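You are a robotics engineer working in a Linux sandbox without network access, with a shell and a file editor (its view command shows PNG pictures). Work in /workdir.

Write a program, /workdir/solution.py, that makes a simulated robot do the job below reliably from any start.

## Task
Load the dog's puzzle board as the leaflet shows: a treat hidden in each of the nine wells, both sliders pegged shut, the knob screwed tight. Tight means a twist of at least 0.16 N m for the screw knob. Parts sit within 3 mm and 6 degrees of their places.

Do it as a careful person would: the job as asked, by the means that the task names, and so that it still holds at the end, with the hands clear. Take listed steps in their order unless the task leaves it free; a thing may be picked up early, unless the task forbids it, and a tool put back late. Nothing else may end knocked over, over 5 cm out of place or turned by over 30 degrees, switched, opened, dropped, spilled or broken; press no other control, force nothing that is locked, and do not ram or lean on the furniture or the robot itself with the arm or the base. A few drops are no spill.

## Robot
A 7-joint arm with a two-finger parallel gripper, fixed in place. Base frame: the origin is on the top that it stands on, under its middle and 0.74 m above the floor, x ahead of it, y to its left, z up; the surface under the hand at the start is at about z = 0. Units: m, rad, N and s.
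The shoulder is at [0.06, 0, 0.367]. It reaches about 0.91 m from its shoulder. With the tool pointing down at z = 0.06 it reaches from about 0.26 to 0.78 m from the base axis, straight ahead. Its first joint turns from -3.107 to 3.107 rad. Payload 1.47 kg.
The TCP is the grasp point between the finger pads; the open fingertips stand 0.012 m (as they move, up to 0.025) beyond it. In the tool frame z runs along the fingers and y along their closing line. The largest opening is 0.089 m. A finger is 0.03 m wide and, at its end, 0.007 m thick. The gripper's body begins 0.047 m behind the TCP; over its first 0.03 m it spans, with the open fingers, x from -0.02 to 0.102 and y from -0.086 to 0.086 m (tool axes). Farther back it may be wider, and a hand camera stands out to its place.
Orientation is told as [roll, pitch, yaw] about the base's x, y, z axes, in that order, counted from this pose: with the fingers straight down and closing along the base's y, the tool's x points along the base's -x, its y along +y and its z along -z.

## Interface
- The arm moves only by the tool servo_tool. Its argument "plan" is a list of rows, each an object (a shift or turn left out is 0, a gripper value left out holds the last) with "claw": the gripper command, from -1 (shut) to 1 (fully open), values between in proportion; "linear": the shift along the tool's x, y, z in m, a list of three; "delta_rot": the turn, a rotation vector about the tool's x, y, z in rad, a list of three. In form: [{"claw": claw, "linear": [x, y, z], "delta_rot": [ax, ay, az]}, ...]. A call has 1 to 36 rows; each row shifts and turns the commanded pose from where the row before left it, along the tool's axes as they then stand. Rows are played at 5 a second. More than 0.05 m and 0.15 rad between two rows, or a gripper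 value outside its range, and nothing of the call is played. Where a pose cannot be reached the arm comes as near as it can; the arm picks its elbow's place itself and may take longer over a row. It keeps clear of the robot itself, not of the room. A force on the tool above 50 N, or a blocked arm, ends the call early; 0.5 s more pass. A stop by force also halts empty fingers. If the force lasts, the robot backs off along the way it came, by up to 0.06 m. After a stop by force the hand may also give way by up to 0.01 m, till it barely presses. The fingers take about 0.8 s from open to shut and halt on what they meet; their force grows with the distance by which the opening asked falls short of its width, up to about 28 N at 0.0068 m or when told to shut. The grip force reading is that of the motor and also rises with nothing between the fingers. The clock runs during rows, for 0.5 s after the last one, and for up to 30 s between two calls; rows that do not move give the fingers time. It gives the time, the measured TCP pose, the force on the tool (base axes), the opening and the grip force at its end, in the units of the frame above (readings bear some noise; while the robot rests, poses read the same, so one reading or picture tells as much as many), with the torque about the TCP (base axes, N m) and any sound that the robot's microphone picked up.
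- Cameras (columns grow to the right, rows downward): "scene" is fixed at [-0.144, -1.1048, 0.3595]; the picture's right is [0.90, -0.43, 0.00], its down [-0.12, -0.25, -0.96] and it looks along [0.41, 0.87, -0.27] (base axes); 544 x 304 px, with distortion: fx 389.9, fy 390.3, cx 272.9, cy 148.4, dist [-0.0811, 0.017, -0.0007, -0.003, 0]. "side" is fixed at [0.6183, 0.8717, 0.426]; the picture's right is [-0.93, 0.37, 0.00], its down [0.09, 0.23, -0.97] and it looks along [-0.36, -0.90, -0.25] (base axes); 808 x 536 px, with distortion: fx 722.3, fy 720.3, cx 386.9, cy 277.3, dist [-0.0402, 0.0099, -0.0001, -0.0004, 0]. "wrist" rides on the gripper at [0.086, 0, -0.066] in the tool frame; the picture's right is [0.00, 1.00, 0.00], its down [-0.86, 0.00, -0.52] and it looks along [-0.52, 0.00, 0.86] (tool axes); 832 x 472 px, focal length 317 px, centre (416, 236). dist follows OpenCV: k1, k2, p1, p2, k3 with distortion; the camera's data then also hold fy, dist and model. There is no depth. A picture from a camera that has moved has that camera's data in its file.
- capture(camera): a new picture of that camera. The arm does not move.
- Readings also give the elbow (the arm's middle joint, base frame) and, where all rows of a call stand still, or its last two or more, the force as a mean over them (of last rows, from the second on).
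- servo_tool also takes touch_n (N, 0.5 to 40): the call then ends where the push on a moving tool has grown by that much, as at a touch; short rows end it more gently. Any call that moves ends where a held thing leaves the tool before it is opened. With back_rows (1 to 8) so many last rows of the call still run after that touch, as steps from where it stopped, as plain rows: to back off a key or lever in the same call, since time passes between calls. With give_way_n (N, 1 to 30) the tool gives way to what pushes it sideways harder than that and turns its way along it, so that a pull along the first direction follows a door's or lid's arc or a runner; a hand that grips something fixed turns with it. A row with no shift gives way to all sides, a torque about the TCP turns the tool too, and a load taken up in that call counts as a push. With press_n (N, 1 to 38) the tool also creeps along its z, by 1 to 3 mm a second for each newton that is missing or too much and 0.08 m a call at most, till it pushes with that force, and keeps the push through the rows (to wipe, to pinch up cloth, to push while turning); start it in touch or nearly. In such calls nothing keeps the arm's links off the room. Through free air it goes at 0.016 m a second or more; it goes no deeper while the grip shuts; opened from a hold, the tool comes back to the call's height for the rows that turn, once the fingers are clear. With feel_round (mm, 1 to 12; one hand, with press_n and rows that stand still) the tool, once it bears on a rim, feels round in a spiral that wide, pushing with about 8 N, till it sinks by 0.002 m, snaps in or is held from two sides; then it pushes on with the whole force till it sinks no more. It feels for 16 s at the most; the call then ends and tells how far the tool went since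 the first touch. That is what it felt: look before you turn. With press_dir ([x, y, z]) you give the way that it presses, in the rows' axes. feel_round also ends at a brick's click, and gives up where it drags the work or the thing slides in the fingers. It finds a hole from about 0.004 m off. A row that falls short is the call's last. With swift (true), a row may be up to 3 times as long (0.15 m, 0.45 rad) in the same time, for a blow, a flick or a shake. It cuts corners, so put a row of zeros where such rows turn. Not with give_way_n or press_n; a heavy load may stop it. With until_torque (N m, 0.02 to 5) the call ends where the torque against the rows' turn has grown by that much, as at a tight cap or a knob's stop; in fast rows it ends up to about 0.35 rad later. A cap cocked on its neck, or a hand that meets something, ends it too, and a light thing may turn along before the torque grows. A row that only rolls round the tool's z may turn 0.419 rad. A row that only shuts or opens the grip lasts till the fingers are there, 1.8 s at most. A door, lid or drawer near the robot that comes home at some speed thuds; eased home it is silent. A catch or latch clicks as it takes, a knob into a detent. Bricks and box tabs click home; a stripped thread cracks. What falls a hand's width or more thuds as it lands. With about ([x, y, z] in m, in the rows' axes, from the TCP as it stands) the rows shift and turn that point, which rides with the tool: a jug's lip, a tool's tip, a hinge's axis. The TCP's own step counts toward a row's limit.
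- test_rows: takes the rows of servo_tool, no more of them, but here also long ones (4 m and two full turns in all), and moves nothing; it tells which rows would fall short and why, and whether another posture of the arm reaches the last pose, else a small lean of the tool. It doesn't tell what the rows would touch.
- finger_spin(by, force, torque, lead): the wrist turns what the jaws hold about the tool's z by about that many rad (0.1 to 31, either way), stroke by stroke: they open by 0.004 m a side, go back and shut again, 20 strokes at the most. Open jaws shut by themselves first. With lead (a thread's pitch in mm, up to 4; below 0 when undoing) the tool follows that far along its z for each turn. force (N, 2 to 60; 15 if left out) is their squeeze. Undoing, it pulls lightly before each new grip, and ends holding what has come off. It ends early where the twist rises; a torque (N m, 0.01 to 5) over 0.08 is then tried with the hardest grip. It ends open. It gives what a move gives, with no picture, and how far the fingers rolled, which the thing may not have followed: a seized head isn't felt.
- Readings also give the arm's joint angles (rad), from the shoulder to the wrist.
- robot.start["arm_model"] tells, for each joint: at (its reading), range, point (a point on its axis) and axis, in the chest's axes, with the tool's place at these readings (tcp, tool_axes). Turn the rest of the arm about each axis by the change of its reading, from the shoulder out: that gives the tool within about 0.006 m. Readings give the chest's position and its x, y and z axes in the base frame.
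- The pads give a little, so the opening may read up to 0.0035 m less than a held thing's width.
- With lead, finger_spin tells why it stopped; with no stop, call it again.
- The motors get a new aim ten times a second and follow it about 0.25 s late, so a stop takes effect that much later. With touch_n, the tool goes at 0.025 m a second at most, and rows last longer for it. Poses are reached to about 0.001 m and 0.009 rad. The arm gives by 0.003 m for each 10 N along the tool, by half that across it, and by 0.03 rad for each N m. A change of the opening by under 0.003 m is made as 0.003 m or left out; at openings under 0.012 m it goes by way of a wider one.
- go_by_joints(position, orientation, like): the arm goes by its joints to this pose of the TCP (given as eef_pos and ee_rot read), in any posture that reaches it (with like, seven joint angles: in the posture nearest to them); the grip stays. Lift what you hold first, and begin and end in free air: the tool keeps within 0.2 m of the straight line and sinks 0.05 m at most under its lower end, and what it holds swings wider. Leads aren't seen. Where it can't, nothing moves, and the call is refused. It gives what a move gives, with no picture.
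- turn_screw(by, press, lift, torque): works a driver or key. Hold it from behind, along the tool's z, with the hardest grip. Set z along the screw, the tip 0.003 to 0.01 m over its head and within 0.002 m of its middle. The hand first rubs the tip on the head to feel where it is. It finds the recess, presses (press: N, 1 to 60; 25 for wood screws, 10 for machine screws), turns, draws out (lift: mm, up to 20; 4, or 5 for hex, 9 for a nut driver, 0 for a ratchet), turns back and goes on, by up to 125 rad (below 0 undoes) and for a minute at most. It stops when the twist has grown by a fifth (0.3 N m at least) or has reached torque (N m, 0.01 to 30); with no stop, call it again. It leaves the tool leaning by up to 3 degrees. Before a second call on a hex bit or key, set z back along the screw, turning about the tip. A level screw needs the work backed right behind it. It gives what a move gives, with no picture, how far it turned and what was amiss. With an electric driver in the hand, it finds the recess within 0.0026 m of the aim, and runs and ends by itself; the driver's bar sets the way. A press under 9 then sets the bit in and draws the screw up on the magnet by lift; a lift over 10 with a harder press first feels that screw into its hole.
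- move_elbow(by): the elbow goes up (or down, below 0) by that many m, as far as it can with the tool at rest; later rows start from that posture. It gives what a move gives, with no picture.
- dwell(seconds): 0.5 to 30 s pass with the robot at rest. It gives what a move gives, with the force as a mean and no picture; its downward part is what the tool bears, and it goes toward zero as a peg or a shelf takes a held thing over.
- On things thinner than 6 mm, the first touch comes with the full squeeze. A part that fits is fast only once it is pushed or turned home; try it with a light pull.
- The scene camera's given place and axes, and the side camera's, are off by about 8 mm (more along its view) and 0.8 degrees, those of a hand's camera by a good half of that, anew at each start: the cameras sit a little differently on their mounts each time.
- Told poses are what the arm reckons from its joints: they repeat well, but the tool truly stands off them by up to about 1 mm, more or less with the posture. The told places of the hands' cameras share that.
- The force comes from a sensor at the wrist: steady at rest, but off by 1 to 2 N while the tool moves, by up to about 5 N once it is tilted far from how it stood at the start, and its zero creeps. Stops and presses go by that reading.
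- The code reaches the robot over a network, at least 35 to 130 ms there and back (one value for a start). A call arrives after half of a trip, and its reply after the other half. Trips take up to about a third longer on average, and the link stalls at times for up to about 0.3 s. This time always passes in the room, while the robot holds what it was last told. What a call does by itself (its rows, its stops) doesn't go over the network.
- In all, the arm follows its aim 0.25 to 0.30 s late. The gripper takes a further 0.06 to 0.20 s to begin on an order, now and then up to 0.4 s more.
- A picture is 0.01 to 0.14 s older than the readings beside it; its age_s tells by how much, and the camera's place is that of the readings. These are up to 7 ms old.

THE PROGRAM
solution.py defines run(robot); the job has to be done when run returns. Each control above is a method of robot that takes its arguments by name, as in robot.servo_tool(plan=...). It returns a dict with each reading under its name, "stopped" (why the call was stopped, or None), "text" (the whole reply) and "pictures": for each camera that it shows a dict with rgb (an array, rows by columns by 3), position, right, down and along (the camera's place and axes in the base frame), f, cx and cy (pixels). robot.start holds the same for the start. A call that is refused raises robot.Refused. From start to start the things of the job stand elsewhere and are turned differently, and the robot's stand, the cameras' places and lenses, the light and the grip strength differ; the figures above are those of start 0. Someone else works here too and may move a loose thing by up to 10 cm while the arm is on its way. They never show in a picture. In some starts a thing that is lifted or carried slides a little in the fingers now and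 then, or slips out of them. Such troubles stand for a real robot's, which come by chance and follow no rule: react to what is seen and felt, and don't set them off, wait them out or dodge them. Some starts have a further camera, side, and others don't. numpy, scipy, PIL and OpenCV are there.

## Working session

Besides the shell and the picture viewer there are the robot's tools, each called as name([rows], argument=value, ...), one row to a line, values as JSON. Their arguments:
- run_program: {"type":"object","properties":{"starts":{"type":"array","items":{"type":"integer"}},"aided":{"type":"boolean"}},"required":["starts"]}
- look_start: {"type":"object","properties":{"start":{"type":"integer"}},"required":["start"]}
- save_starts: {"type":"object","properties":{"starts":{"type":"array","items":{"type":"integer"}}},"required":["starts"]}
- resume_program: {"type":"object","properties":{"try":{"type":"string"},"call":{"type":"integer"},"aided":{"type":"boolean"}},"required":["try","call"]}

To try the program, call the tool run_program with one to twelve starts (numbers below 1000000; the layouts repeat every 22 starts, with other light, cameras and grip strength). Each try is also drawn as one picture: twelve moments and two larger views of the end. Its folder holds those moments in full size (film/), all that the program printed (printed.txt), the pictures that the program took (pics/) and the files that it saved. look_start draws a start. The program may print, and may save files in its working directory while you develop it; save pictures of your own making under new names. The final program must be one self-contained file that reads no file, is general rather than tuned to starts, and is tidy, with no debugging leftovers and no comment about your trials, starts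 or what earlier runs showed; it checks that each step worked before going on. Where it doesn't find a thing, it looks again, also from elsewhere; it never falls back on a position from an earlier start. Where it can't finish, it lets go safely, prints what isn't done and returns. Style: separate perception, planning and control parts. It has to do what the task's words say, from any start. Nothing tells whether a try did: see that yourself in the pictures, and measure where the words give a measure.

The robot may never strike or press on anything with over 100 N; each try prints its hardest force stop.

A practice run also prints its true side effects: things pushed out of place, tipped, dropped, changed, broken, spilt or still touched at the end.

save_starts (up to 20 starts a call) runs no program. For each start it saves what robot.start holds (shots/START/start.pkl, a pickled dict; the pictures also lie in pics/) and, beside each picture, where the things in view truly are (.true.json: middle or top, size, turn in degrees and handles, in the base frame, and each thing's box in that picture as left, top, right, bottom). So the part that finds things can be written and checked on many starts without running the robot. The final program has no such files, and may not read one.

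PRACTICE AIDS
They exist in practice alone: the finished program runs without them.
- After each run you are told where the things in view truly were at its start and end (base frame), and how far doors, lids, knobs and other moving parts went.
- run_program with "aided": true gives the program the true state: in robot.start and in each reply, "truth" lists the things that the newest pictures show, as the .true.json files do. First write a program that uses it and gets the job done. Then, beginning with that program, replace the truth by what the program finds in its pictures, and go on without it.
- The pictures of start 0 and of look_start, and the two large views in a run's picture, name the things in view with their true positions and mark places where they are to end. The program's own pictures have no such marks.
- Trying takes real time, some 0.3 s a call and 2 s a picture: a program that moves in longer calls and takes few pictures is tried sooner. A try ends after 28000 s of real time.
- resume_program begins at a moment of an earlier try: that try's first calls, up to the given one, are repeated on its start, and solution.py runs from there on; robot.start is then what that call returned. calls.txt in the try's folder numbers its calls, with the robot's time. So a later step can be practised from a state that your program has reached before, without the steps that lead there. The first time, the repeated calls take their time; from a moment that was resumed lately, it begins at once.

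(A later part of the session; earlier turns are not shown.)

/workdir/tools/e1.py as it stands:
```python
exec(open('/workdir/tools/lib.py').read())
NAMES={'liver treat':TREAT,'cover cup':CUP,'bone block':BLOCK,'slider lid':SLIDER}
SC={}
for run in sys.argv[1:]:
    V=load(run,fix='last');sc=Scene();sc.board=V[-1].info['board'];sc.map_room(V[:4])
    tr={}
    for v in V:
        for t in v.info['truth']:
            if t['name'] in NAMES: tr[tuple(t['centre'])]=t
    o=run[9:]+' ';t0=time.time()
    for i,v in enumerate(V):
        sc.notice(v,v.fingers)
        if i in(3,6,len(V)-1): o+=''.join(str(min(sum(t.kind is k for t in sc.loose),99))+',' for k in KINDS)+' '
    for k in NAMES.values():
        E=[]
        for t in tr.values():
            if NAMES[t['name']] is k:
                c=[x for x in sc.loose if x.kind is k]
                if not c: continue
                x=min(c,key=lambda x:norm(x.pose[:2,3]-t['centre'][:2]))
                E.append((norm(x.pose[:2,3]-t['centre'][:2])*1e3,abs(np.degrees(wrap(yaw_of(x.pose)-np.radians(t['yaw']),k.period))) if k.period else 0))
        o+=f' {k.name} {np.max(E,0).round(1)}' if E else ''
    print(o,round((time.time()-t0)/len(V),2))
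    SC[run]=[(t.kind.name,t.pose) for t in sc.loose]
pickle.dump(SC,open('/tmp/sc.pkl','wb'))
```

```bash
cd /workdir; wc -l src/*.py; cat src/i_job.py
```

```text
   131 src/a_math.py
   203 src/b_models.py
   174 src/c_view.py
   219 src/d_board.py
   280 src/e_parts.py
   165 src/f_scene.py
   546 src/g_plan.py
    98 src/h_control.py
   717 src/i_job.py
  2533 total


# =============================================================================
# Control: moving and looking with the scene in mind
# =============================================================================

HIGH = 0.40


@dataclass(eq=False)
class Load:
    """The part in the hand, its pose in the tool's frame, the jaws' opening on it and the failures with it."""
    kind: Kind
    held: np.ndarray
    opening: float
    misses: int = 0
    bumped: bool = False


class Mover:
    """Gets the hand about without touching anything, and keeps the scene up to date."""

    def __init__(self, robot):
        self.arm = Arm(robot)
        self.scene = Scene()
        self.load = self.lost = None
        self.vain_searches = 0
        self.stuck = False  # the latest journey didn't get to its goal

    def balls(self, opening=None):
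        balls = [hand_balls(self.arm.opening)] + ([] if opening is None else [hand_balls(opening)])
        return np.vstack(balls + ([load_balls(self.load.kind, self.load.held)] if self.load else []))

    def room_at(self, poses):
        return clearances(np.array(poses), self.balls(), self.scene.obstacles()).min()

    def travel(self, goal, opening=None, slack=0.5):
        """Goes to a pose by a clear way. Tells whether there was one. An arm that stands badly may get worse by slack."""
        arm, obstacles = self.arm, self.scene.obstacles()
        limit = max(TOO_AWKWARD, arm.joints.awkwardness(arm.posture, obstacles) + slack)
        way, self.stuck = self.best_way(goal, opening, limit), True
        if way is None:
            return False
        while way:
            self.ease_posture(way[:LOOKAHEAD])
            _, length, cost = arm.joints.leg(arm.posture, way, obstacles)
            if cost > limit:
                raise Setback("the arm can't go on from this posture")
            self.go_along(way[:length], opening)
            way = way[length:]
        self.stuck = False
        self.ease_posture()
        return True

    def best_way(self, goal, opening, limit):
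        """The first clear way on which the arm stands easily, else a more awkward one within the limit, or None."""
        arm, obstacles, others = self.arm, self.scene.obstacles(), []
        for way in itertools.islice(routes(arm.tool, goal, self.balls(opening), obstacles), 0, 20, 2):
            cost = arm.joints.rehearse(arm.posture, way, obstacles)
            if cost < 0.6 and arm.can_follow(way):
                return way
            if 0.6 <= cost < limit:
                others.append((cost + 0.1 * len(others), way))
        return next((way for _, way in sorted(others, key=lambda other: other[0]) if arm.can_follow(way)), None)

    def go_along(self, poses, opening):
        """Follows poses through free air; an arm that is stopped on the way goes back along it."""
        arm, passed = self.arm, [self.arm.tool] + poses
        arrived, reason = arm.follow(poses, opening), arm.stopped
        self.check_load()
        if not arrived:
            reached = int(np.argmin([np.abs(pose - arm.tool).sum() for pose in passed]))
            arm.follow(passed[:max(reached, 1)][::-1])
            self.check_load()
            raise Setback(f"the arm stopped on its way ({reason})")

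    def ease_posture(self, ahead=()):
        """Swings the elbow to where it suits the tool's pose and those ahead, if the hand has room to sway a little."""
        arm, room = self.arm, self.room_at([self.arm.tool])
        if room > 0.006:
            arm.swing_elbow(arm.joints.best_swing(arm.posture, ahead, self.scene.obstacles()), min(room / 2, 0.012))
            self.check_load()

    def check_load(self):
        if self.load and (self.arm.opening < self.load.opening - 0.006 or "left the tool" in (self.arm.stopped or "")):
            kind, self.load = self.load.kind, None
            self.lose(kind, apply(self.arm.tool, (0, 0, 0.02)))
            raise Setback(f"the {kind.name} slipped out of the fingers")

    def lose(self, kind, place):
        """Notes a part that lies in an unknown way about there, to be looked for before anything else."""
        self.scene.last_seen[kind] = place * (1, 1, 0)
        self.lost = kind

    def stand_off(self):
        """Goes high up, and there takes the arm's easiest posture."""
        arm, azimuth = self.arm, polar(self.arm.tool[:3, 3])[1]
        goals = [hand_pose(from_polar(radius, azimuth + more, 0.36), azimuth + more, 0.2)
                 for more in (0, 0.3, -0.3, 0.6, -0.6) for radius in (0.42, 0.52)]
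        goals = [goal for goal in goals if self.room_at([goal]) > 0.055]
        if not any(self.travel(goal, slack=4.0) for goal in goals[:4]):
            rise = straight(arm.tool, raised(arm.tool, max(0.0, 0.3 - arm.tool[2, 3])))
            if self.room_at(rise) > 0:
                arm.follow(rise, touch_n=8)
        self.stuck = False
        for goal in sorted(goals, key=lambda goal: gap(goal, arm.tool)):
            if self.room_at(arm.joints.between(arm.posture, arm.joints.easiest(goal))) > 0.05:
                arm.change_posture(goal)
                return self.check_load()

    def observe(self):
        """Takes a picture and learns from it. Gives the picture and the board as that has it."""
        view = self.arm.look()
        self.check_load()
        if not view.calibrated:
            return view, find_board(view, self.scene.board)
        hidden = np.zeros(view.shape, bool)
        if self.load:
            held = fit_held(view, self.load.kind, self.load.held, self.load.bumped)
            self.load.held = self.load.held if held is None else held
            hidden = view.silhouette(self.load.kind.at(view.tool @ self.load.held), 6)
        board = self.scene.track_board(view, hidden)
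        self.scene.notice(view, hidden)
        return view, board

    def look_at(self, target, distance, swivelled=None, lean=None):
        """Observes a place, if that can be done, with the hand about so swivelled and leaning."""
        def wish(pose):
            turning = 0.3 * abs(swivel(pose) - swivel(self.arm.tool)) if swivelled is None else 3 * abs(swivel(pose) - swivelled)
            return turning + (0 if lean is None else 6 * abs(hand_angles(pose)[1] - lean))

        opening = None if self.load else FULL_OPENING
        for pose in viewpoints(np.asarray(target, float), distance, self.balls(opening), self.scene.obstacles(), wish)[:4]:
            if self.travel(pose, opening):
                return self.observe()
        return None, None

    def search_board(self):
        """Looks down from high up, first at the start and then from farther along the table."""
        arm = self.arm
        radius, azimuth = polar(arm.tool[:3, 3])
        radius = np.clip(radius, 0.44, 0.48)
        arm.line(raised(arm.tool, max(0.0, HIGH - arm.tool[2, 3])), opening=FULL_OPENING)
        arm.change_posture(hand_pose(from_polar(radius, azimuth, HIGH), azimuth, 0.3))
        views, left = [], [azimuth + 0.4 * k for k in (1, -1, 2, -2, 3, -3, 4, -4)]
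        while True:
            views.append(arm.look())
            arm.calibration = rough_balance(views[-1])
            views[-1].correct(arm.calibration)
            board = find_board(views[-1])
            if board is not None:
                return levelled(board), views
            table = find_table(views)[0]
            inward = [a for a in left if abs(a) < 2.4 and polygon_distance(from_polar(radius, a, 0)[None, :2], table) < -0.12]
            if not inward:
                raise Setback("the board isn't in sight")
            left.remove(inward[0])
            self.travel(hand_pose(from_polar(radius, inward[0], HIGH), inward[0], 0.3))

    def overview(self):
        """High views of the board and of the table beyond both its ends."""
        spots = [apply(self.scene.board, (x, 0.06, 0)) for x in (-0.27, 0.02, 0.33)]
        spots.sort(key=lambda spot: polar(spot)[1])
        if norm(spots[0] - self.arm.tool[:3, 3]) > norm(spots[-1] - self.arm.tool[:3, 3]):
            spots.reverse()
        views = []
        for radius, azimuth in map(polar, spots):
            lean = float(np.interp(radius, (0.25, 0.55), (0.2, 0.5)))
            if self.travel(hand_pose(from_polar(np.clip(radius + 0.06, 0.44, 0.60), azimuth, HIGH), azimuth, lean)):
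                views.append(self.arm.look())
        return views

    def survey(self):
        """Finds the board, the room's fixtures, the camera's calibration and the loose parts."""
        arm, scene = self.arm, self.scene
        scene.board, first = self.search_board()
        scene.map_room(first)
        seen = [(view, find_board(view, scene.board)) for view in self.overview()]
        scene.board = next((levelled(board) for _, board in seen[::-1] if board is not None), scene.board)
        scene.map_room(first + [view for view, _ in seen])
        for swivelled, distance in ((-1.7, 0.23), (0.0, 0.20), (1.7, 0.23)):
            seen.append(self.look_at(apply(scene.board, (0, 0.03, BOARD_TOP)), distance, swivelled, 0.0))
        sightings = [(view, board) for view, board in seen if board is not None]
        if len(sightings) < 4:
            raise Setback("the board wasn't seen from enough sides")
        calibration, board, errors = calibrate(sightings)
        print('calibrated', calibration.mount[:3, 3] * 1e3, calibration.gains, errors * 1e3)  #DBG
        if errors.max() > 0.0035:
            raise Setback("the board didn't stay in one place")
        arm.calibration, scene.board = calibration, board
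        for view in first:
            view.correct(calibration)
        for view in (view for view, _ in seen if view is not None):
            view.correct(calibration)
            scene.notice(view, view.fingers)
        for side in (1, -1):
            places = [t.pose[:3, 3] for t in scene.loose if side * apply(inverse(board), t.pose[:3, 3])[0] > 0]
            if places:
                self.look_at(np.mean(places, axis=0), 0.3, lean=0.0)
        print('loose', [len(scene.parts(k)) for k in KINDS])  #DBG

    def refind_board(self):
        """Looks for a board that isn't where it was, from higher up and from several sides."""
        for distance, swivelled in ((0.3, None), (0.38, 0.0), (0.38, 1.2), (0.38, -1.2)):
            if self.look_at(self.scene.board[:3, 3], distance, swivelled)[1] is not None:
                return
        raise Setback("the board isn't in sight")

    def search(self, kind):
        """Looks for one more part of a kind: first where one went missing, then all over the table."""
        scene = self.scene
        origin, known, tried = scene.last_seen.get(kind, scene.board[:3, 3]), list(scene.loose), []
        spots = sorted((p for p in scene.table_points(0.2, 0.0) if 0.15 < polar(p)[0] < 0.9), key=lambda p: norm(p - origin))
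        for spot, swivelled in [(origin, None), (origin, 1.2), (origin, -1.2)] + [(spot, None) for spot in spots]:
            view, board = self.look_at(spot, 0.28, swivelled)
            if view is None:
                continue
            for seat in SEATS:
                if seat.kind is kind and seat not in scene.filled and scene.shows_entered(view, board, seat):
                    return scene.filled.append(seat)
            known = [thing for thing in scene.loose if thing in known or thing.kind is not kind]
            places = [thing.pose[:3, 3] for thing in scene.parts(kind) if thing not in known]
            places += sorted((place for _, place in scene.unexplained(view, kind, scene.loose)), key=lambda p: norm(p - origin))
            for place in places:
                if all(norm(place - other) > 0.025 for other in tried):
                    tried.append(place)
                    if self.examine(kind, place, known):
                        return
            if any(thing not in known for thing in scene.parts(kind)):
                return
        self.vain_searches += 1
        raise Setback(f"no {kind.name} is in sight")

    def examine(self, kind, place, known):
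        """Looks at a place from several sides to learn how the part there lies. Tells whether one does."""
        scene, sights, masks = self.scene, [], []
        start = np.copysign(1.4, swivel(self.arm.tool))
        for distance, swivelled in itertools.product((0.19, 0.26), (start, 0.0, -start)):
            view, _ = self.look_at(place, distance, swivelled, -0.1)
            found = [] if view is None else [p for p in scene.unexplained(view, kind, known) if norm(p[1] - place) < 0.04]
            if found:
                masks.append(min(found, key=lambda patch: norm(patch[1] - place))[0])
                sights.append((view, (scene.explained(view, kind, known) | other_colours(view, kind)) & ~masks[-1]))
            elif view is not None and not masks and distance > 0.2:
                return False
            if len(sights) == 3:
                break
        if len(sights) < 2 or np.ptp([view.eye for view, _ in sights], axis=0).max() < 0.05:
            return False
        pose = fit_stray(kind, sights, masks, scene.ground(carved=True))
        if pose is None:
            return False
        scene.loose = [t for t in scene.loose if t in known or gap(t.pose, pose) > 0.04]
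        stands = tilt_of(pose) == 0 and pose[2, 3] < 0.002 + TRAY_FLOOR * (kind is TREAT)
        scene.loose.append(Thing(kind, pose, sights[-1][0], stray=not stands))
        return True

    def views_of(self, seat):
        """Pictures of a seat, each with the board as it has it: one from here, then more from other sides."""
        yield self.observe()
        for swivelled, lean in ((0.0, 0.3), (1.3, 0.1), (-1.3, 0.1), (0.0, -0.3)):
            yield self.look_at(apply(self.scene.board, (seat.x, seat.y, BOARD_TOP)), 0.2, swivelled, lean)

    def confirm(self, seat, shows):
        """Whether one of the pictures of a seat passes this test."""
        return any(shows(view, board, seat) for view, board in self.views_of(seat))


# =============================================================================
# Control: taking and putting
# =============================================================================

TWIST = 0.22  # N m: a margin over the 0.16 that counts as tight
MISSES_IN_ONE_GRIP = 2  # after these a part is set down and taken anew
STROKES = 60  # at most; 24 whole ones take the knob down its thread


class Handler(Mover):
    def hover(self, grips):
        """Brings the open hand over the first of these grips that the arm gets to. Gives that grip, or None."""
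        return next((grip for grip in grips[:6] if self.travel(grip.tool(HOVER), grip.width + JAW_PLAY)), None)

    def take(self, grips):
        """Takes a loose thing by one of these grips. Tells whether there was a way to one."""
        grip = self.hover(grips)
        if grip is None:
< truncated lines 297-402 >
...w.tool @ load.held
            if norm(error[:3, 3]) < 0.007 and norm(rotvec(error)) < 0.06:
                return board, entry
        raise Setback(f"the {seat.name} won't come over its place")

    def put(self, seat):
        """Brings the load into its seat and lets go of it there."""
        arm, load = self.arm, self.load
        board, entry = self.aim_at(seat, load)
        if seat.kind is KNOB and (norm(load.held[:2, 3]) > 0.0016 or tilt_of(turn(x=np.pi) @ load.held) > 0.05):
            load.misses = MISSES_IN_ONE_GRIP
            raise Setback("the knob sits off the hand's axis")
        grip = inverse(board @ seat.entry(0)) @ entry @ inverse(load.held)
        if dips_in(seat, grip, load.opening):
            self.insert(seat, entry, seat.rim - DIP)
            return self.let_go(play=DIP_PLAY)
        if seat.kind is TREAT:
            self.hold_over(entry @ shift(z=release_height(seat, board, grip, load.opening)) @ inverse(load.held))
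        else:
            self.insert(seat, entry, seat.floor + THREAD_LENGTH * (seat.kind is KNOB))
        if seat.slide:
            self.slide_shut(seat, board)
        if seat.kind is KNOB:
            self.start_thread()
        self.let_go()

    def hold_over(self, goal):
        """Brings a treat down to where it is let fall into its well."""
        arm = self.arm
        arm.settle(raised(goal, 0.006))
        arm.line(goal, 0.003, touch_n=4)
        self.check_load()
        print('  down', (arm.tool - goal)[:3, 3] * 1e3, bool(arm.stopped))  #DBG
        if arm.tool[2, 3] > goal[2, 3] + 0.003:
            self.withdraw("the treat met the rim of its well")

    def withdraw(self, reason):
        self.arm.line(raised(self.arm.tool, 0.035), 0.004, touch_n=15)
        self.check_load()
        raise Setback(reason)

    def insert(self, seat, entry, bottom):
        """Lowers the load into its seat; where it meets the rim, looks at it and tries a little aside."""
        arm, load, aimed = self.arm, self.load, self.load.held
        for probe in probes(seat, 0.0011 * load.misses):
            over, goal = (entry @ probe @ shift(z=z) @ inverse(load.held) for z in (seat.rim + 0.005, bottom))
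            arm.settle(over)
            if self.push_home(goal, seat.rim - bottom):
                return
            load.bumped = True
            if not arm.line(raised(arm.tool, over[2, 3] + 0.003 - arm.tool[2, 3]), 0.002, touch_n=12):
                break
            self.observe()
            if norm(rotvec(inverse(aimed) @ load.held)) > 0.06:
                break
        self.withdraw(f"the {seat.name} didn't go in")

    def push_home(self, goal, depth):
        """Goes down to the goal, so far under a rim. A part that is past the rim and rubs is pushed on harder.

        One that stops firmly a little early, well past the rim, hangs lower in the fingers than it seemed and is home.
        """
        arm, aim = self.arm, goal
        for step, force in ((0.002, 6), (0.001, 9), (0.001, 11), (0.001, 11), (0.001, 11)):
            arm.line(raised(aim, -0.001), step, touch_n=force)
            self.check_load()
            print('  down', (arm.tool - goal)[:3, 3] * 1e3, bool(arm.stopped), arm.force)  #DBG
            left = arm.tool[2, 3] - goal[2, 3]
            if left < 0.0016 or force > 6 and left > depth - 0.003:
                break
            aim = raised(arm.tool, -left)
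        return left < np.clip(depth - 0.0045, 0.0016, 0.005)

    def slide_shut(self, seat, board):
        """Runs a slider along its channel, just off the floor, to its place under the rails."""
        arm, along = self.arm, board[:3, 1]

        def left():
            return (board @ seat.home() - arm.tool @ self.load.held)[:3, 3] @ along

        floor = arm.tool[2, 3]
        for lift in (0.0006, 0.0006, 0.0, 0.001, -0.001, 0.0):
            begin = raised(arm.tool, floor + lift - arm.tool[2, 3])
            arm.follow(straight(begin, shift(*(along * left())) @ begin, 0.004), touch_n=8)
            self.check_load()
            print('  slide', round(left() * 1e3, 1), arm.force, bool(arm.stopped))  #DBG
            if abs(left()) < (0.002 if arm.stopped else 0.001):
                return
        arm.line(shift(*(along * (left() + seat.slide))) @ arm.tool, 0.004, touch_n=12)
        self.withdraw("the slider didn't run shut")

    def start_thread(self):
        """Turns the knob under a light press until two pulls show that its thread has caught."""
        arm = self.arm
        first = arm.tool
        for press in (0.0007, 0.0012, 0.0017):
            arm.twist(stroke(first, press), TWIST)
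            self.check_load()
            seated = arm.tool
            if all(self.bears_pull(seated, force) for force in (4, 6)):
                return
            arm.line(raised(first, 0.002), 0.002)
            arm.line(first, 0.001, touch_n=5)
        self.withdraw("the knob's thread didn't catch")

    def bears_pull(self, seated, force):
        """Whether the load stays down when it is pulled up with this force. If so, the hand is back where it was."""
        arm = self.arm
        arm.line(raised(seated, 0.005), 0.0005, touch_n=force)
        print('  thread', (arm.tool - seated)[:3, 3] * 1e3, arm.stopped and arm.stopped[:70])  #DBG
        if not arm.stopped or arm.tool[2, 3] > seated[2, 3] + 0.0025:
            return False
        arm.follow([seated])
        return True

    def screw_down(self):
        """Turns the knob stroke by stroke until it bears the twist. Tells whether it does; None if it isn't there."""
        arm, width = self.arm, KNOB.widths[0]
        grip = raised(grip_pose(KNOB, 0.0) @ shift(z=-tip_reach(width)), 0.001)
        _, entry = self.aim_at(KNOB_SEAT, Load(KNOB, inverse(grip), width))
        start = entry @ shift(z=KNOB_SEAT.floor) @ grip
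        arm.jaws(width + JAW_PLAY)
        arm.line(raised(start, 0.018), 0.01)
        tight = None
        if arm.line(start, 0.003, touch_n=6):
            tight = self.make_strokes(start, width)
        arm.line(raised(arm.tool, HOVER), 0.02)
        return tight

    def make_strokes(self, start, width):
        """The knob is tight once it has stopped one stroke and, in a new grip, a slow turn right at its beginning.

        Strokes that a sideways force stops show that the hand is off the knob's axis; a few of them end the attempt.
        """
        arm, posture, resisted, hindered = self.arm, self.arm.posture, False, 0
        for _ in range(STROKES):
            arm.hop(start, posture)
            arm.settle(start)
            arm.jaws(0.0)
            if abs(arm.opening - width) > 0.004:
                arm.jaws(width + JAW_PLAY)
                return None
            gripped = arm.tool
            poses = [gripped @ turn(z=0.01 * k) for k in range(1, 16)] if resisted else stroke(gripped, 0.0003)
            again, resisted = resisted, arm.twist(poses, TWIST)
            print('  stroke', (gripped - start)[:3, 3] * 1e3, (arm.tool - start)[:3, 3] * 1e3, round(rotvec(inverse(gripped) @ arm.tool)[2], 3), arm.force, arm.reply['wrist_torque'], arm.reply['joint angles'], arm.stopped and arm.stopped[:50])  #DBG
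            hindered += bool(arm.stopped) and not resisted
            arm.jaws(width + JAW_PLAY)
            if resisted and again:
                return True
            if hindered > 2:
                break
        return False


# =============================================================================
# The job
# =============================================================================

ATTEMPTS = 16  # for each step
VAIN_SEARCHES = 3  # of the whole table, in all


class Job(Handler):
    def __init__(self, robot):
        super().__init__(robot)
        self.shut, self.trims, self.tight = [], Counter(), False
        self.misplaced = None  # after the last look: the locked parts that aren't in their places

    def grips(self, kind, plan):
        """The grips that plan finds on the loose things of a kind; things and grips that have failed come later."""
        found = []
        for thing in self.scene.parts(kind):
            grips = plan(thing)
            first = thing.misses % max(len(grips), 1)
            found += (grips[first:] + grips[:first])[:4]
        return sorted(found, key=lambda g: g.cost + 2 * g.thing.misses + 3 * (g.thing.sightings < 2) - 10 * g.thing.stray)

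    def fetch(self, seat):
        """Takes a part for a seat. One that can't go there in one grip is set down on the table instead."""
        scene, kind = self.scene, seat.kind
        strays = [thing for thing in scene.parts(kind) if thing.stray]

        def direct(thing):
            usable = tilt_of(thing.pose) < 0.1 and (thing.stray or not strays)
            return grips_for(thing, seat, scene.board, scene.obstacles(thing)) if usable else []

        def by_table(thing):
            return regrips_for(thing, scene.obstacles(thing, carved=True)) if thing.stray or not strays else []

        if not self.take(self.grips(kind, direct)):
            if not self.take(self.grips(kind, by_table)):
                self.make_way(min(strays or scene.parts(kind), key=lambda thing: thing.misses))
            self.set_down()

    def make_way(self, thing):
        """For a thing that no grip gets at: first takes a new look at it, the next time takes a neighbour away."""
        scene = self.scene
        thing.misses += 1
        neighbours = sorted((t for t in scene.loose if t is not thing and gap(t.pose, thing.pose) < 0.11),
                            key=lambda t: gap(t.pose, thing.pose))
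        for other in neighbours[:3] if thing.misses % 2 == 0 else ():
            if self.take(regrips_for(other, scene.obstacles(other, carved=True))):
                return
        self.stand_off()
        self.look_at(thing.pose[:3, 3], 0.24)
        raise Setback(f"no way to a {thing.kind.name}")

    def fill(self, seat):
        """One attempt to fill a seat, or a step toward that."""
        scene = self.scene
        if self.load and (self.load.misses >= MISSES_IN_ONE_GRIP or self.load.kind is not seat.kind):
            self.set_down()
        if self.lost or not (self.load or scene.parts(seat.kind)):
            kind, self.lost = self.lost or seat.kind, None
            return self.search(kind)
        if not self.load:
            self.fetch(seat)
        if not self.load:
            return
        self.load.misses += 1
        self.put(seat)
        scene.filled.append(seat)
        if not seat.slide:
            self.check(seat, scene.shows_entered)

    def trim(self, seat):
        """Sees whether a slider is right at its place; one that has stayed short is run on by its handle."""
        scene = self.scene
        sightings = ((board, scene.seated(view, board, seat)) for view, board in self.views_of(seat))
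        board, pose = next((sighting for sighting in sightings if sighting[1] is not None), (None, None))
        allowed = min(0.0015 + 0.0005 * self.trims[seat], 0.0025)
        if pose is not None and abs((inverse(board @ seat.home()) @ pose)[1, 3]) < allowed:
            return self.shut.append(seat)
        self.strike_off(seat)
        grip = None if pose is None else self.hover(grips_for(Thing(SLIDER, pose), seat, board, scene.obstacles()))
        if grip is None:
            raise Setback("the slider isn't in its place")
        self.trims[seat] += 1
        self.close_on(grip)
        self.slide_shut(seat, board)
        self.let_go()
        scene.filled.append(seat)
        self.lost = None

    def tighten(self):
        tight = self.screw_down()
        if tight is None:
            self.strike_off(KNOB_SEAT)
        if not tight:
            raise Setback("the knob didn't get tight")
        self.check(KNOB_SEAT, self.scene.shows_filled)
        self.tight = True

    def check(self, seat, shows):
        if not self.confirm(seat, shows):
            self.strike_off(seat)
            raise Setback(f"the {seat.name} isn't in its place")

    def strike_off(self, seat):
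        self.scene.filled.remove(seat)
        self.lose(seat.kind, apply(self.scene.board, (seat.x, seat.y, 0)))

    def inspect(self):
        """Looks the loaded board over. A cover or a peg that isn't in its place is struck off, to be put in anew."""
        scene = self.scene
        doubtful = [seat for seat in scene.filled if seat.kind is not TREAT]
        for swivelled in (0.0, 1.5):
            if doubtful:
                view, board = self.look_at(scene.board[:3, 3] + BOARD_TOP * UP, 0.24, swivelled)
                doubtful = [seat for seat in doubtful if not scene.shows_filled(view, board, seat)]
        for seat in doubtful:
            if seat.kind in (CUP, BLOCK, PEG):
                self.check(seat, scene.shows_filled)
        locked = [seat for seat in doubtful if seat.kind not in (CUP, BLOCK, PEG)]
        self.misplaced = [seat for seat in locked if not self.confirm(seat, scene.shows_filled)]

    def next_step(self):
        """The next step in the leaflet's order, as a method and its arguments."""
        if self.arm.calibration.mount is None:
            return (self.survey,)
        for seat in SEATS:
            if seat not in self.scene.filled:
                return self.fill, seat
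            if seat.slide and seat not in self.shut:
                return self.trim, seat
            if seat is KNOB_SEAT and not self.tight:
                return (self.tighten,)
        return (self.inspect,)

    def attempt(self, action, *arguments):
        try:
            action(*arguments)
        except (Setback, self.arm.robot.Refused) as setback:
            print(f"Setback: {setback}.")

    def work(self):
        attempts = Counter()
        while self.misplaced is None:
            step = self.next_step()
            attempts[step] += 1
            if attempts[step] > ATTEMPTS or self.vain_searches > VAIN_SEARCHES:
                return
            print(step[0].__name__, *[(s.name, s.x) for s in step[1:]])  #DBG
            self.attempt(*step)
            self.attempt(self.ease_posture)
            if self.stuck or self.arm.joints.awkwardness(self.arm.posture, self.scene.obstacles()) > 3:
                self.attempt(self.stand_off)

    def clear_off(self):
        """Lets go of what is held, on a free spot or else on what is under it, and takes the hand away."""
        for action in (self.set_down, self.stand_off, self.set_down, self.lower_and_let_go):
            if self.load:
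                self.attempt(action)
        self.attempt(self.stand_off)

    def undone(self):
        names = [seat.name for seat in SEATS if seat not in self.scene.filled or seat in (self.misplaced or ())]
        return names + ["tightening the knob"] * (not self.tight) + ["the last look"] * (self.misplaced is None)


def run(robot):
    job = Job(robot)
    job.work()
    job.clear_off()
    print(f"Not done: {', '.join(job.undone())}." if job.undone() else "Done: the board is loaded.")
```

```bash
cd /workdir; sed -n 292,405p src/i_job.py; cat /tmp/e1.py; python3 /tmp/e1.py 039_start117 "(0.062,-0.415)" | head -60
```

```text
        self.close_on(grip)
        if thing.stray and not self.ease_out(grip):
            self.back_off(grip, f"the {thing.kind.name} doesn't come free")
        self.scene.loose.remove(thing)
        self.arm.line(shift(*(grip.back * HOVER)) @ self.arm.tool, 0.02)
        self.check_load()
        return True

    def sight(self, thing):
        """Measures the thing under the hand anew."""
        expected, name = thing.pose, thing.kind.name
        view, _ = self.observe()
        if thing.seen_in is not view:
            for swivelled, lean in ((0.8, 0.3), (-0.8, -0.2)):
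                view, _ = self.look_at(expected[:3, 3], 0.2, swivelled, lean)
                if thing.seen_in is view or thing not in self.scene.loose:
                    break
            thing.misses += 1
            if thing in self.scene.loose and thing.seen_in is not view:
                self.scene.forget(thing)
            raise Setback(f"the {name} wasn't seen where it had been")
        print('  take', thing.pose[:3, 3], 'off', round(gap(expected, thing.pose) * 1e3, 1), round(np.degrees(norm(rotvec(inverse(expected) @ thing.pose)))), 'swivel/lean', round(swivel(view.tool), 2), round(hand_angles(view.tool)[1], 2), self.arm.reply['joint angles'])  #DBG
        if gap(expected, thing.pose) > 0.006 or norm(rotvec(inverse(expected) @ thing.pose)) > 0.2:
            raise Setback(f"the {name} lies otherwise than it seemed")

    def close_on(self, grip):
        """Comes down on a thing from above its grip and shuts the jaws on it."""
        arm, kind = self.arm, grip.thing.kind
        arm.line(grip.tool(kind.height - kind.tips + 0.008), 0.02)
        arm.line(grip.tool(), 0.003, touch_n=6)
        if (arm.tool - grip.tool())[:3, 3] @ grip.back > 0.003:
            self.back_off(grip, f"the fingers met something at the {kind.name}")
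        arm.jaws(0.0)
        offset = (inverse(arm.tool) @ grip.tool())[:3, 3]
        print('  gripped', arm.opening, arm.reply['grip_force'], offset * 1e3)  #DBG
        if not -0.0055 < arm.opening - grip.width < 0.002:
            self.back_off(grip, f"the jaws didn't close on the {kind.name}")
        self.load = Load(kind, shift(offset[0], 0, offset[2]) @ inverse(squared(kind, grip.pose)), arm.opening)

    def ease_out(self, grip):
        """Draws a gripped thing gently out of where it lies. Tells whether it came; if not, it is back there."""
        start = self.arm.tool
        if self.arm.line(shift(*(grip.back * 0.012)) @ start, 0.003, touch_n=8):
            return True
        self.arm.line(start, 0.003, touch_n=8)
        return False

    def back_off(self, grip, reason):
        self.load = None
        grip.thing.misses += 1
        self.arm.jaws(grip.width + JAW_PLAY)
        self.arm.line(shift(*(grip.back * HOVER)) @ self.arm.tool, 0.02)
        raise Setback(reason)

    def let_go(self, back=UP, play=0.010):
        arm = self.arm
        opening, self.load = self.load.opening + play, None
        arm.jaws(opening)
        arm.line(shift(*(unit(back + 0.3 * UP) * (HOVER + 0.005))) @ arm.tool, 0.02)

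    def lower_and_let_go(self):
        self.arm.line(raised(self.arm.tool, -self.arm.tool[2, 3]), 0.003, touch_n=4)
        self.let_go(-self.arm.tool[:3, 2])

    def set_down(self):
        """Sets the load down on a free spot of the table, as upright as the grip allows."""
        arm, scene, load = self.arm, self.scene, self.load
        tool, points = standing_pose(load.kind, load.held), scene.bare_points(0.075)
        places = resting_places(points, tool, arm.tool, self.balls(), scene.obstacles()) if len(points) else []
        place = next((place for place in places[:6] if self.travel(raised(place, 0.03))), None)
        if place is None:
            raise Setback(f"no way to set the {load.kind.name} down")
        self.observe()
        arm.line(raised(place, 0.012), 0.02)
        arm.line(raised(place, -0.008), 0.002, touch_n=3)
        self.check_load()
        pose = arm.tool @ load.held
        print('  set down', pose[:3, 3], round(np.degrees(tilt_of(pose))), 'lean', hand_angles(arm.tool)[1], (arm.tool - place)[2, 3] * 1e3)  #DBG
        self.let_go(-arm.tool[:3, 2])
        if tilt_of(pose) < 0.1:
            scene.loose.append(Thing(load.kind, levelled(pose)))
        else:
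            self.lose(load.kind, pose[:3, 3])

    def aim_at(self, seat, load):
        """Hovers over the seat and measures the board and the load. Gives the part's pose over the seat, at z = 0."""
        scene, board, refound = self.scene, self.scene.board, False
        height = shift(z=max(seat.rim, RAIL_TOP) + 0.014)
        for _ in range(5):
            yaw = best_turn(seat, board, load.held, load.opening, scene.obstacles())
            if yaw is None or not self.travel(board @ seat.entry(0) @ turn(z=yaw) @ height @ inverse(load.held)):
                raise Setback(f"no way to the place of the {seat.name}")
            view, board = self.observe()
            if board is None and not refound:
                self.refind_board()
                board, refound = scene.board, True
                continue
            board = scene.board if board is None else board
            print('  aim', board[:3, 3], round(np.degrees(yaw_of(board)), 2), 'swivel', round(swivel(view.tool), 2), self.arm.reply['joint angles'])  #DBG
            entry = board @ seat.entry(0) @ turn(z=yaw)
            error = inverse(entry @ height) @ view.tool @ load.held
            if norm(error[:3, 3]) < 0.007 and norm(rotvec(error)) < 0.06:
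                return board, entry
        raise Setback(f"the {seat.name} won't come over its place")

    def put(self, seat):
        """Brings the load into its seat and lets go of it there."""
        arm, load = self.arm, self.load
        board, entry = self.aim_at(seat, load)
        if seat.kind is KNOB and (norm(load.held[:2, 3]) > 0.0016 or tilt_of(turn(x=np.pi) @ load.held) > 0.05):
            load.misses = MISSES_IN_ONE_GRIP
            raise Setback("the knob sits off the hand's axis")
        grip = inverse(board @ seat.entry(0)) @ entry @ inverse(load.held)
        if dips_in(seat, grip, load.opening):
import pickle,sys,numpy as np
run=sys.argv[1]; p=np.array(eval(sys.argv[2]))
L=pickle.load(open(f'/workdir/runs/{run}/views.pkl','rb'))
last=None
for i,d in enumerate(L):
    for t in d['truth'] or []:
        if 'treat' in t['name'] and 'centre' in t and np.linalg.norm(np.array(t['centre'][:2])-p)<0.012:
            s=str({k:v for k,v in t.items() if k not in('box','name','size')})
            if s!=last: print(i,d['call'],s)
            last=s
0 3 {'centre': [0.062, -0.416, 0.012], 'yaw': -3.0, 'tilt': 0, 'foot_top_z': [0.004, 0.02]}
```

```bash
cd /workdir; for r in runs/039_*; do echo $r; grep -E "down|held" $r/log.txt | cut -c1-110; done | head -150
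```

```text
runs/039_start110
[43 p10]    held treat 0.0 0.57 [ 1.618 -0.546  0.331] [ 0.359 -0.009  0.843]
[45 p10]   down [ 0.029  0.121 -0.885] False [-0.3 -0.4  0.1]
[60 p13]    held treat 0.17 0.89 [-0.121 -0.015  3.411] [0.073 0.005 0.17 ]
[64 p13]   down [ 0.256 -0.502  1.839] True [-0.1 -0.4  0.6]
[65 p13]   down [ 0.256 -0.602  1.839] True [-0.2 -0.4  0.5]
[67 p14]    held treat 0.0 0.69 [ 0.092 -0.157  0.003] [0.001 0.009 0.001]
[69 p14]   down [ 0.222 -0.436  1.736] True [-0.1 -0.5  0.2]
[70 p14]   down [ 0.022 -0.236  1.736] True [-0.3 -0.3  0.2]
[72 p15]    held treat 0.0 0.7 [ 0.113  0.106 -0.039] [-0.244  0.013 -0.577]
[74 p15]   down [ 0.225 -0.056 -1.31 ] False [-0.1 -0.5  0. ]
[92 p18]    held treat 0.0 0.54 [-0.787  0.147  0.259] [-0.057 -0.013 -0.135]
[92 p18]    held treat 0.45 1.0 [-2.307  0.082  2.319] [ 0.072 -4.633  0.164]
[95 p19]    held treat 0.0 0.91 [ 0.407  0.146 -0.157] [-0.215  0.034 -0.41 ]
[99 p19]   down [ 0.075 -0.276  2.501] True [ 0.  -0.4  0.5]
[100 p19]   down [ 0.475 -0.176  2.601] True [-0.2 -0.2  0.5]
[102 p20]    held treat 0.0 0.76 [-0.295 -0.031 -0.068] [0.01 0.01 0.02]
[106 p20]   down [-0.32  -0.826  2.629] True [-0.1 -0.3  0.5]
[107 p20]   down [-0.22  -0.826  2.629] True [ 0.  -0.4  0.4]
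[109 p21]    held treat 0.0 0.79 [-0.069  0.081  0.047] [-0.093  0.002 -0.177]
[111 p21]   down [ 0.078 -0.02  -1.147] False [ 0.  -0.7  0. ]
runs/039_start111
[45 p10]    held treat 0.0 0.81 [ 0.907 -0.45   0.426] [ 0.367 -0.024  0.86 ]
[47 p10]   down [ 0.514 -0.662 -1.81 ] False [-0.2 -0.3  0. ]
[62 p13]    held treat 0.0 0.86 [-0.395  0.465  0.301] [ 0.025 -0.289 -0.678]
[64 p13]   down [ 0.355 -0.104 -0.36 ] False [-0.2 -0.3  0.3]
[79 p16]    held treat 0.0 0.77 [ 0.204 -0.356  0.175] [0.01  0.113 0.267]
[81 p16]   down [-0.525  0.105 -0.646] False [-0.1 -0.3  0.1]
runs/039_start112
[41 p10]    held treat 0.0 0.73 [-0.226 -0.4    0.194] [ 0.351 -0.021  0.824]
[43 p10]   down [ 0.037  0.339 -1.021] False [ 0.   0.  -0.1]
[58 p13]    held treat 0.0 0.81 [ 0.109 -0.343  0.141] [-0.011 -0.286  0.672]
[60 p13]   down [-0.397 -0.506 -0.329] False [0.  0.1 0. ]
[73 p16]    held treat 0.0 0.87 [-0.476 -0.137  0.187] [ 0.061  0.018 -0.143]
[77 p16]   down [ 0.919 -0.543 -0.361] False [-0.1  0.   0. ]
runs/039_start113
[42 p10]    held treat 0.0 0.77 [-0.622 -0.368 -0.002] [ 0.246 -0.001  0.576]
[46 p10]   down [ 0.031  0.162 -0.74 ] False [0.1 0.3 0.2]
[62 p13]    held treat 0.0 0.76 [-0.099 -0.635  0.253] [ 0.402 -0.016  0.943]
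[64 p13]   down [ 0.561 -0.529 -0.847] False [-0.1  0.2  0.2]
[79 p16]    held treat 0.0 0.76 [-0.222 -0.777  0.242] [ 0.249 -0.017  0.583]
[81 p16]   down [-0.477  0.042 -0.727] False [0.2 0.2 0.2]
runs/039_start114
[47 p10]    held treat 0.0 0.53 [ 0.069 -0.295  0.094] [ 0.059 -0.001  0.14 ]
[49 p10]   down [-0.867  0.048 -1.311] False [0.4 0.3 0.4]
[65 p13]    held treat 0.0 0.61 [-0.034 -0.286 -0.062] [0.107 0.009 0.252]
[68 p13]   down [-0.265 -0.316 -0.094] False [ 0.1 -0.1  0.5]
[85 p16]    held treat 0.0 0.59 [-0.114 -0.394  0.105] [0.009 0.338 0.792]
[88 p16]   down [-0.257 -0.435 -0.215] False [-0.1  0.   0.2]
runs/039_start115
[46 p10]    held treat 0.0 0.68 [-0.234  0.237  0.288] [-0.169 -0.023 -0.396]
[48 p10]   down [-0.02   0.283 -0.513] False [0.  0.2 0. ]
[63 p13]    held treat 0.0 0.55 [ 0.062 -0.043  0.135] [ 0.012 -0.161 -0.376]
[67 p13]   down [ 0.245  0.45  -0.592] False [-0.1  0.2  0. ]
[85 p16]   down [-0.474 -0.076 -1.488] False [-0.1  0.4  0.1]
runs/039_start116
[44 p10]    held treat 0.0 0.76 [-0.011 -0.556  0.47 ] [ 0.249 -0.028  0.582]
[48 p10]   down [-0.212  0.075 -1.186] False [-0.5 -0.3 -0.1]
[62 p13]    held treat 0.0 0.75 [-0.56   0.049  0.452] [ 0.029 -0.055 -0.13 ]
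[64 p13]   down [ 0.639 -0.094 -0.756] False [-0.3  0.1 -0.3]
[79 p16]    held treat 0.0 0.75 [-0.455 -0.64   0.338] [ 0.261 -0.028  0.61 ]
[83 p16]   down [-0.013  0.051 -1.684] False [ 0.1 -0.2 -0.1]
runs/039_start117
[40 p10]    held treat 0.0 0.67 [0.399 0.579 0.374] [-0.024  0.247 -0.576]
[43 p10]   down [ 0.096 -0.192 -1.344] False [-0.4  0.1  0.5]
[57 p13]    held treat 0.17 0.53 [-0.566  0.138  0.681] [-0.016  0.109 -0.255]
[57 p13]    held treat 0.45 0.91 [-2.154 -0.268  2.927] [-1.503 -0.207  0.487]
[61 p13]   down [ 0.931 -0.516  1.69 ] True [0.  0.9 1.1]
[62 p13]   down [ 0.831 -0.516  1.69 ] True [-0.2  1.2  1.1]
[64 p14]    held treat 0.0 0.85 [ 0.142 -0.478 -0.062] [ 0.011 -0.127  0.274]
[68 p14]   down [ 0.166 -0.406  1.377] True [-0.3  1.2  1.1]
[83 p17]    held treat 0.0 0.51 [-0.344  0.458  0.166] [-0.013  0.306 -0.718]
[87 p17]   down [ 0.019 -0.067 -0.804] False [-0.2  1.1  0.5]
runs/039_start118
[45 p10]    held treat 0.0 0.81 [-0.479 -0.357  0.32 ] [ 0.182 -0.034  0.428]
[47 p10]   down [-0.013  0.036 -0.607] False [ 0.6 -0.6  0.2]
[67 p13]    held treat 0.0 0.85 [-0.618 -0.324  0.287] [0.038 0.147 0.346]
[69 p13]   down [-0.154  0.186 -1.506] False [ 0.4 -0.2  0.3]
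[86 p16]    held treat 0.0 0.84 [-0.267 -0.321  0.293] [0.03  0.151 0.354]
[90 p16]   down [-0.143 -0.102 -2.298] False [ 0.4 -0.1 -0.1]
runs/039_start119
[42 p10]    held treat 0.0 1.0 [-0.56   0.016  0.202] [0.044 0.035 0.083]
[44 p10]   down [-0.286  0.245 -1.091] False [ 0.4  1.1 -0.9]
[61 p13]    held treat 0.0 1.0 [-0.634  0.014  0.191] [-0.028  0.043  0.068]
[63 p13]   down [-0.257 -0.257 -0.855] False [-0.6  0.  -0.3]
[79 p16]    held treat 0.0 0.54 [0.655 0.152 0.316] [-0.238 -0.013 -0.556]
[83 p16]   down [ 0.35   0.755 -0.763] False [ 0.3 -0.2  0.4]
runs/039_start125
[43 p10]    held treat 0.0 0.78 [-0.038 -0.572  0.075] [ 0.362 -0.002  0.85 ]
[45 p10]   down [-0.579 -0.508 -1.553] False [ 0.   0.6 -0.1]
[60 p13]    held treat 0.0 0.82 [-0.186  0.546  0.29 ] [-0.257 -0.021 -0.603]
[64 p13]   down [-0.523  0.285 -0.651] False [ 0.   0.7 -0.2]
[82 p16]    held treat 0.0 0.69 [-1.051 -0.215 -0.031] [ 0.18  -0.001  0.423]
[86 p16]   down [-0.211 -0.607 -1.254] False [ 0.1  0.7 -0.2]
runs/039_start130
[48 p10]    held treat 0.0 0.51 [0.102 0.509 0.125] [ 0.005 -0.355 -0.83 ]
[51 p10]   down [-0.165  0.273 -0.403] False [-0.7  1.4 -1.9]
[66 p13]    held treat 0.17 0.65 [-0.314 -0.354  3.261] [0.127 0.    0.296]
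[68 p13]   down [ 0.15  -0.029 -0.459] False [-0.6  1.6 -2.3]
[84 p16]    held treat 0.45 0.53 [ 0.048 -0.842  0.489] [1.516 0.652 1.535]
[87 p16]   down [-0.264 -0.385 -1.529] False [-1.3  0.5 -1.8]
```

```bash
cd /workdir; cat src/b_models.py
```

```text
# =============================================================================
# Models: the robot's hand, the board and the parts
# =============================================================================

WORK_AREA = ((-0.35, 1.0), (-0.95, 0.95))
CAMERA_MOUNT = shift(0.0863, 0, -0.0665) @ turn(y=-0.5433) @ turn(z=np.pi / 2)
FULL_OPENING = 0.0889


def tip_reach(opening):
    """How far the fingertips stand beyond the TCP: the fingers swing on 55 mm links."""
    return float(np.sqrt(0.055 ** 2 - (0.0355 - (FULL_OPENING - opening) / 2) ** 2) - 0.030)


def finger_hulls(opening):
    """The fingers as the camera sees them, as convex bodies in the tool frame."""
    inner, tip, hulls = opening / 2, tip_reach(opening), []
    for s in (-1, 1):
        def slab(half_x, near, far, front, back):
            return cuboid((-half_x, half_x), (s * (inner + near), s * (inner + far)), (tip - front, tip - back))

        hulls += [slab(0.015, 0, 0.007, 0.0005, 0.045), slab(0.015, 0.005, 0.0105, 0.014, 0.055),
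                  np.vstack([slab(0.02, 0.004, 0.018, 0.034, 0.065),
                             cuboid((-0.015, 0.015), (s * 0.02, s * (inner + 0.046)), (tip - 0.075,))])]
    return hulls


BOARD_HALF = (0.160, 0.105)
BOARD_TOP = 0.037
WOOD_COLOUR, TABLE_COLOUR = np.array([1.22, 1.0, 0.735]), np.array([0.822, 1.0, 1.172])
MIDDLE_WELLS = ((-0.036, -0.004), (0.036, -0.004))
CUP_SEATS = ((-0.064, 0.066), (0.0, 0.066), (0.064, 0.066))
POCKETS = ((-0.045, -0.068), (0.045, -0.068))
CHANNELS = (-0.126, 0.126)
CHANNEL_ENDS = (-0.0569, 0.0529)
CHANNEL_FLOOR, POCKET_FLOOR, CUP_FLOOR = 0.027, 0.029, 0.026
RAIL_TOP = 0.0398
POST = (0.0, -0.004)
POST_TOP = 0.062
THREAD_LENGTH, THREAD_PITCH = 0.0075, 0.00125
WELL_RADIUS, SNUG_WELL_RADIUS = 0.0143, 0.0124

LEAFLET_HALF_WIDTH, LEAFLET_LENGTH, LEAFLET_LEAN = 0.210, 0.302, 0.52


@dataclass
class Prism:
    """An obstacle: a box along its pose's z axis, its upright edges rounded by corner."""
    pose: np.ndarray
    half_x: float
    half_y: float
    bottom: float
    top: float
    corner: float = 0.0

    def distance(self, points):
        local = (points - self.pose[:3, 3]) @ self.pose[:3, :3]
        dx = np.abs(local[..., 0]) - self.half_x + self.corner
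        dy = np.abs(local[..., 1]) - self.half_y + self.corner
        side = np.hypot(np.maximum(dx, 0), np.maximum(dy, 0)) + np.minimum(np.maximum(dx, dy), 0) - self.corner
        dz = np.maximum(self.bottom - local[..., 2], local[..., 2] - self.top)
        return np.hypot(np.maximum(side, 0), np.maximum(dz, 0)) + np.minimum(np.maximum(side, dz), 0)

    def at(self, pose):
        return Prism(pose @ self.pose, self.half_x, self.half_y, self.bottom, self.top, self.corner)

    def corners(self):
        if self.corner:
            return apply(self.pose, lathe((self.half_x, self.bottom), (self.half_x, self.top)))
        return apply(self.pose, cuboid((-self.half_x, self.half_x), (-self.half_y, self.half_y), (self.bottom, self.top)))


def cylinder(radius, bottom, top, x=0.0, y=0.0):
    return Prism(shift(x, y), radius, radius, bottom, top, radius)


SHOULDER = np.array([0.06, 0.0, 0.367])
TABLE = Prism(np.eye(4), 3.0, 3.0, -1.0, 0.0)
ROBOT_PLATE = Prism(shift(-0.02, 0.045), 0.155, 0.176, 0.066, 0.099)
ROBOT_FOOT = cylinder(0.12, 0.0, 0.07)
ROBOT_COLUMN = cylinder(0.065, 0.10, 0.30, *SHOULDER[:2])
BOARD_SLAB = Prism(np.eye(4), *BOARD_HALF, 0.0, BOARD_TOP)
RAILS = [Prism(shift(x + side * 0.022, 0.032), 0.006, 0.026, BOARD_TOP, RAIL_TOP) for x in CHANNELS for side in (-1, 1)]
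BOARD_BODY = [BOARD_SLAB, cylinder(0.004, BOARD_TOP, POST_TOP, *POST)] + RAILS
LEAFLET_BODY = Prism(turn(x=-LEAFLET_LEAN) @ shift(y=0.04), LEAFLET_HALF_WIDTH + 0.008, 0.046, -0.01, LEAFLET_LENGTH + 0.008)


@dataclass(eq=False)
class Kind:
    """A sort of part. Its frame has the origin under its middle as it stands upright."""
    name: str
    hulls: list
    bodies: list
    period: float  # the turn about z after which it looks the same; 0 for a round part
    widths: tuple  # what the jaws close on: one value if that is round, else along y and along x
    tips: float  # the height of the fingertips in a grip
    lowest_tip: float  # no corner of a leaning finger may go lower
    pinches: tuple  # where else it may be held, as (along the jaws' width, height)
    steady: float  # the tilt from which it surely drops back upright
    bore: float = 0.0
    base: tuple = ()  # for a part with a handle: the width of the rest, and where that may be held

    @property
    def corners(self):
        return np.vstack(self.hulls)

    @property
    def height(self):
        return self.corners[:, 2].max()

    def at(self, pose):
        return [apply(pose, hull) for hull in self.hulls]


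def upright_box(half_x, half_y, height):
    return Prism(np.eye(4), half_x, half_y, 0.0, height)


TREAT = Kind("treat", [bevelled_box(0.008, 0.008, 0.016, 0.0017)], [upright_box(0.008, 0.008, 0.016)],
             np.pi / 2, (0.016, 0.016), 0.0085, 0.002, ((0, 0.009), (0, 0.012), (0, 0.0135)), 0.3)
SLIDER = Kind("slider", [bevelled_box(0.0205, 0.0205, 0.0085, 0.0009), lathe((0.008, 0.0085), (0.008, 0.030), (0.007, 0.031))],
              [upright_box(0.0205, 0.0205, 0.0085), cylinder(0.008, 0.0, 0.031)], np.pi / 2, (0.016,), 0.016, 0.0155,
              ((0, 0.021), (0, 0.026)), 0.7, base=(0.041, ((-0.013, 0.004), (0, 0.004), (0.013, 0.004))))
PEG = Kind("peg", [lathe((0.0068, 0.0), (0.0079, 0.0011), (0.0079, 0.049), (0.007, 0.050))],
           [cylinder(0.0079, 0.0, 0.050)], 0.0, (0.0158,), 0.036, 0.035, ((0, 0.025), (0, 0.034), (0, 0.043)), 0.03)
BAR = Kind("bar", [bevelled_box(0.055, 0.018, 0.012, 0.0012)], [upright_box(0.055, 0.018, 0.012)],
           np.pi, (0.036, None), 0.004, 0.0025, tuple((x, 0.007) for x in (0, -0.03, 0.03, -0.047, 0.047)), 0.5, 0.0047)
KNOB = Kind("knob", [lathe((0.0147, 0.0055), (0.0147, 0.0153)), lathe((0.008, 0.0), (0.008, 0.0055))],
            [cylinder(0.0147, 0.0, 0.0153)], 0.0, (0.0294,), 0.0055, 0.003, ((0, 0.0105),), 0.25)
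BLOCK = Kind("block", [bevelled_box(0.0305, 0.0175, 0.026, 0.0012)], [upright_box(0.0305, 0.0175, 0.026)],
             np.pi, (0.035, 0.061), 0.012, 0.0105, ((0, 0.006), (0, 0.013), (0, 0.020)), 0.5)
CUP = Kind("cup", [lathe((0.020, 0.0), (0.0219, 0.0019), (0.0219, 0.024), (0.019, 0.028)),
                   lathe((0.008, 0.028), (0.008, 0.048))],
           [cylinder(0.0219, 0.0, 0.028), cylinder(0.008, 0.0, 0.048)], 0.0, (0.016,), 0.032, 0.030,
           ((0, 0.039), (0, 0.044)), 0.55, base=(0.0438, ((0, 0.008), (0, 0.013), (0, 0.019))))
KINDS = (CUP, BLOCK, BAR, SLIDER, PEG, KNOB, TREAT)
TRAY_FLOOR = 0.004


@dataclass(eq=False)
class Thing:
    """A loose part, with the view that last showed it and the number of failed attempts to take it."""
    kind: Kind
    pose: np.ndarray
    seen_in: object = None
    misses: int = 0
    stray: bool = False  # it doesn't simply stand on the table, so one view can't place it
    sightings: int = 1


@dataclass(eq=False)
class Seat:
    """A part's place, in the board's frame. It goes in at the height rim and comes to rest at floor."""
    name: str
    kind: Kind
    x: float
    y: float
    rim: float
    floor: float
    keyed: bool = False  # the part has to be turned as the board is
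    slide: float = 0.0  # how far along y from its place the part goes in
    snug: bool = False  # a well so narrow that a treat may jam in it if it is dropped

    def home(self):
        return shift(self.x, self.y, self.floor)

    def entry(self, z):
        return shift(self.x, self.y + self.slide, z)

    def turns(self):
        """The indices into HEADINGS by which the part may be turned in its place."""
        return range(0, len(HEADINGS), int(round(self.kind.period / HEADINGS[1])) if self.keyed else 1)


SEATS = (
    [Seat("treat under a slider", TREAT, x, 0.030, CHANNEL_FLOOR, 0.008) for x in CHANNELS]
    + [Seat("treat under the bar", TREAT, x, y, BOARD_TOP, 0.018) for x, y in MIDDLE_WELLS]
    + [Seat("treat under a block", TREAT, x, y, POCKET_FLOOR, 0.010) for x, y in POCKETS]
    + [Seat("treat under a cup", TREAT, x, y, CUP_FLOOR, 0.021, snug=True) for x, y in CUP_SEATS]
    + [Seat("slider", SLIDER, x, 0.0314, BOARD_TOP, CHANNEL_FLOOR, True, -0.057) for x in CHANNELS]
    + [Seat("peg", PEG, x, -0.003, CHANNEL_FLOOR, 0.011) for x in CHANNELS]
    + [Seat("bar", BAR, *POST, POST_TOP, BOARD_TOP, True), Seat("knob", KNOB, *POST, POST_TOP, 0.049)]
    + [Seat("block", BLOCK, x, y, BOARD_TOP, POCKET_FLOOR, True) for x, y in POCKETS]
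    + [Seat("cup", CUP, x, y, BOARD_TOP, CUP_FLOOR) for x, y in CUP_SEATS])
KNOB_SEAT = next(seat for seat in SEATS if seat.kind is KNOB)

RECESSES = ([cylinder(SNUG_WELL_RADIUS if s.snug else WELL_RADIUS, s.floor, 1, s.x, s.y) for s in SEATS if s.kind is TREAT]
            + [cylinder(0.0223, CUP_FLOOR, 1, x, y) for x, y in CUP_SEATS]
            + [Prism(shift(x, y), 0.0309, 0.0179, POCKET_FLOOR, 1) for x, y in POCKETS]
            + [Prism(shift(x, np.mean(CHANNEL_ENDS)), 0.0209, np.ptp(CHANNEL_ENDS) / 2, CHANNEL_FLOOR, 1) for x in CHANNELS])


@dataclass
class CarvedBoard:
    """The board's slab as an obstacle, with its recesses left free."""
    pose: np.ndarray
    top: float = BOARD_TOP

    def distance(self, points):
        local = apply(inverse(self.pose), points)
        return np.max([BOARD_SLAB.distance(local)] + [-recess.distance(local) for recess in RECESSES], axis=0)
```

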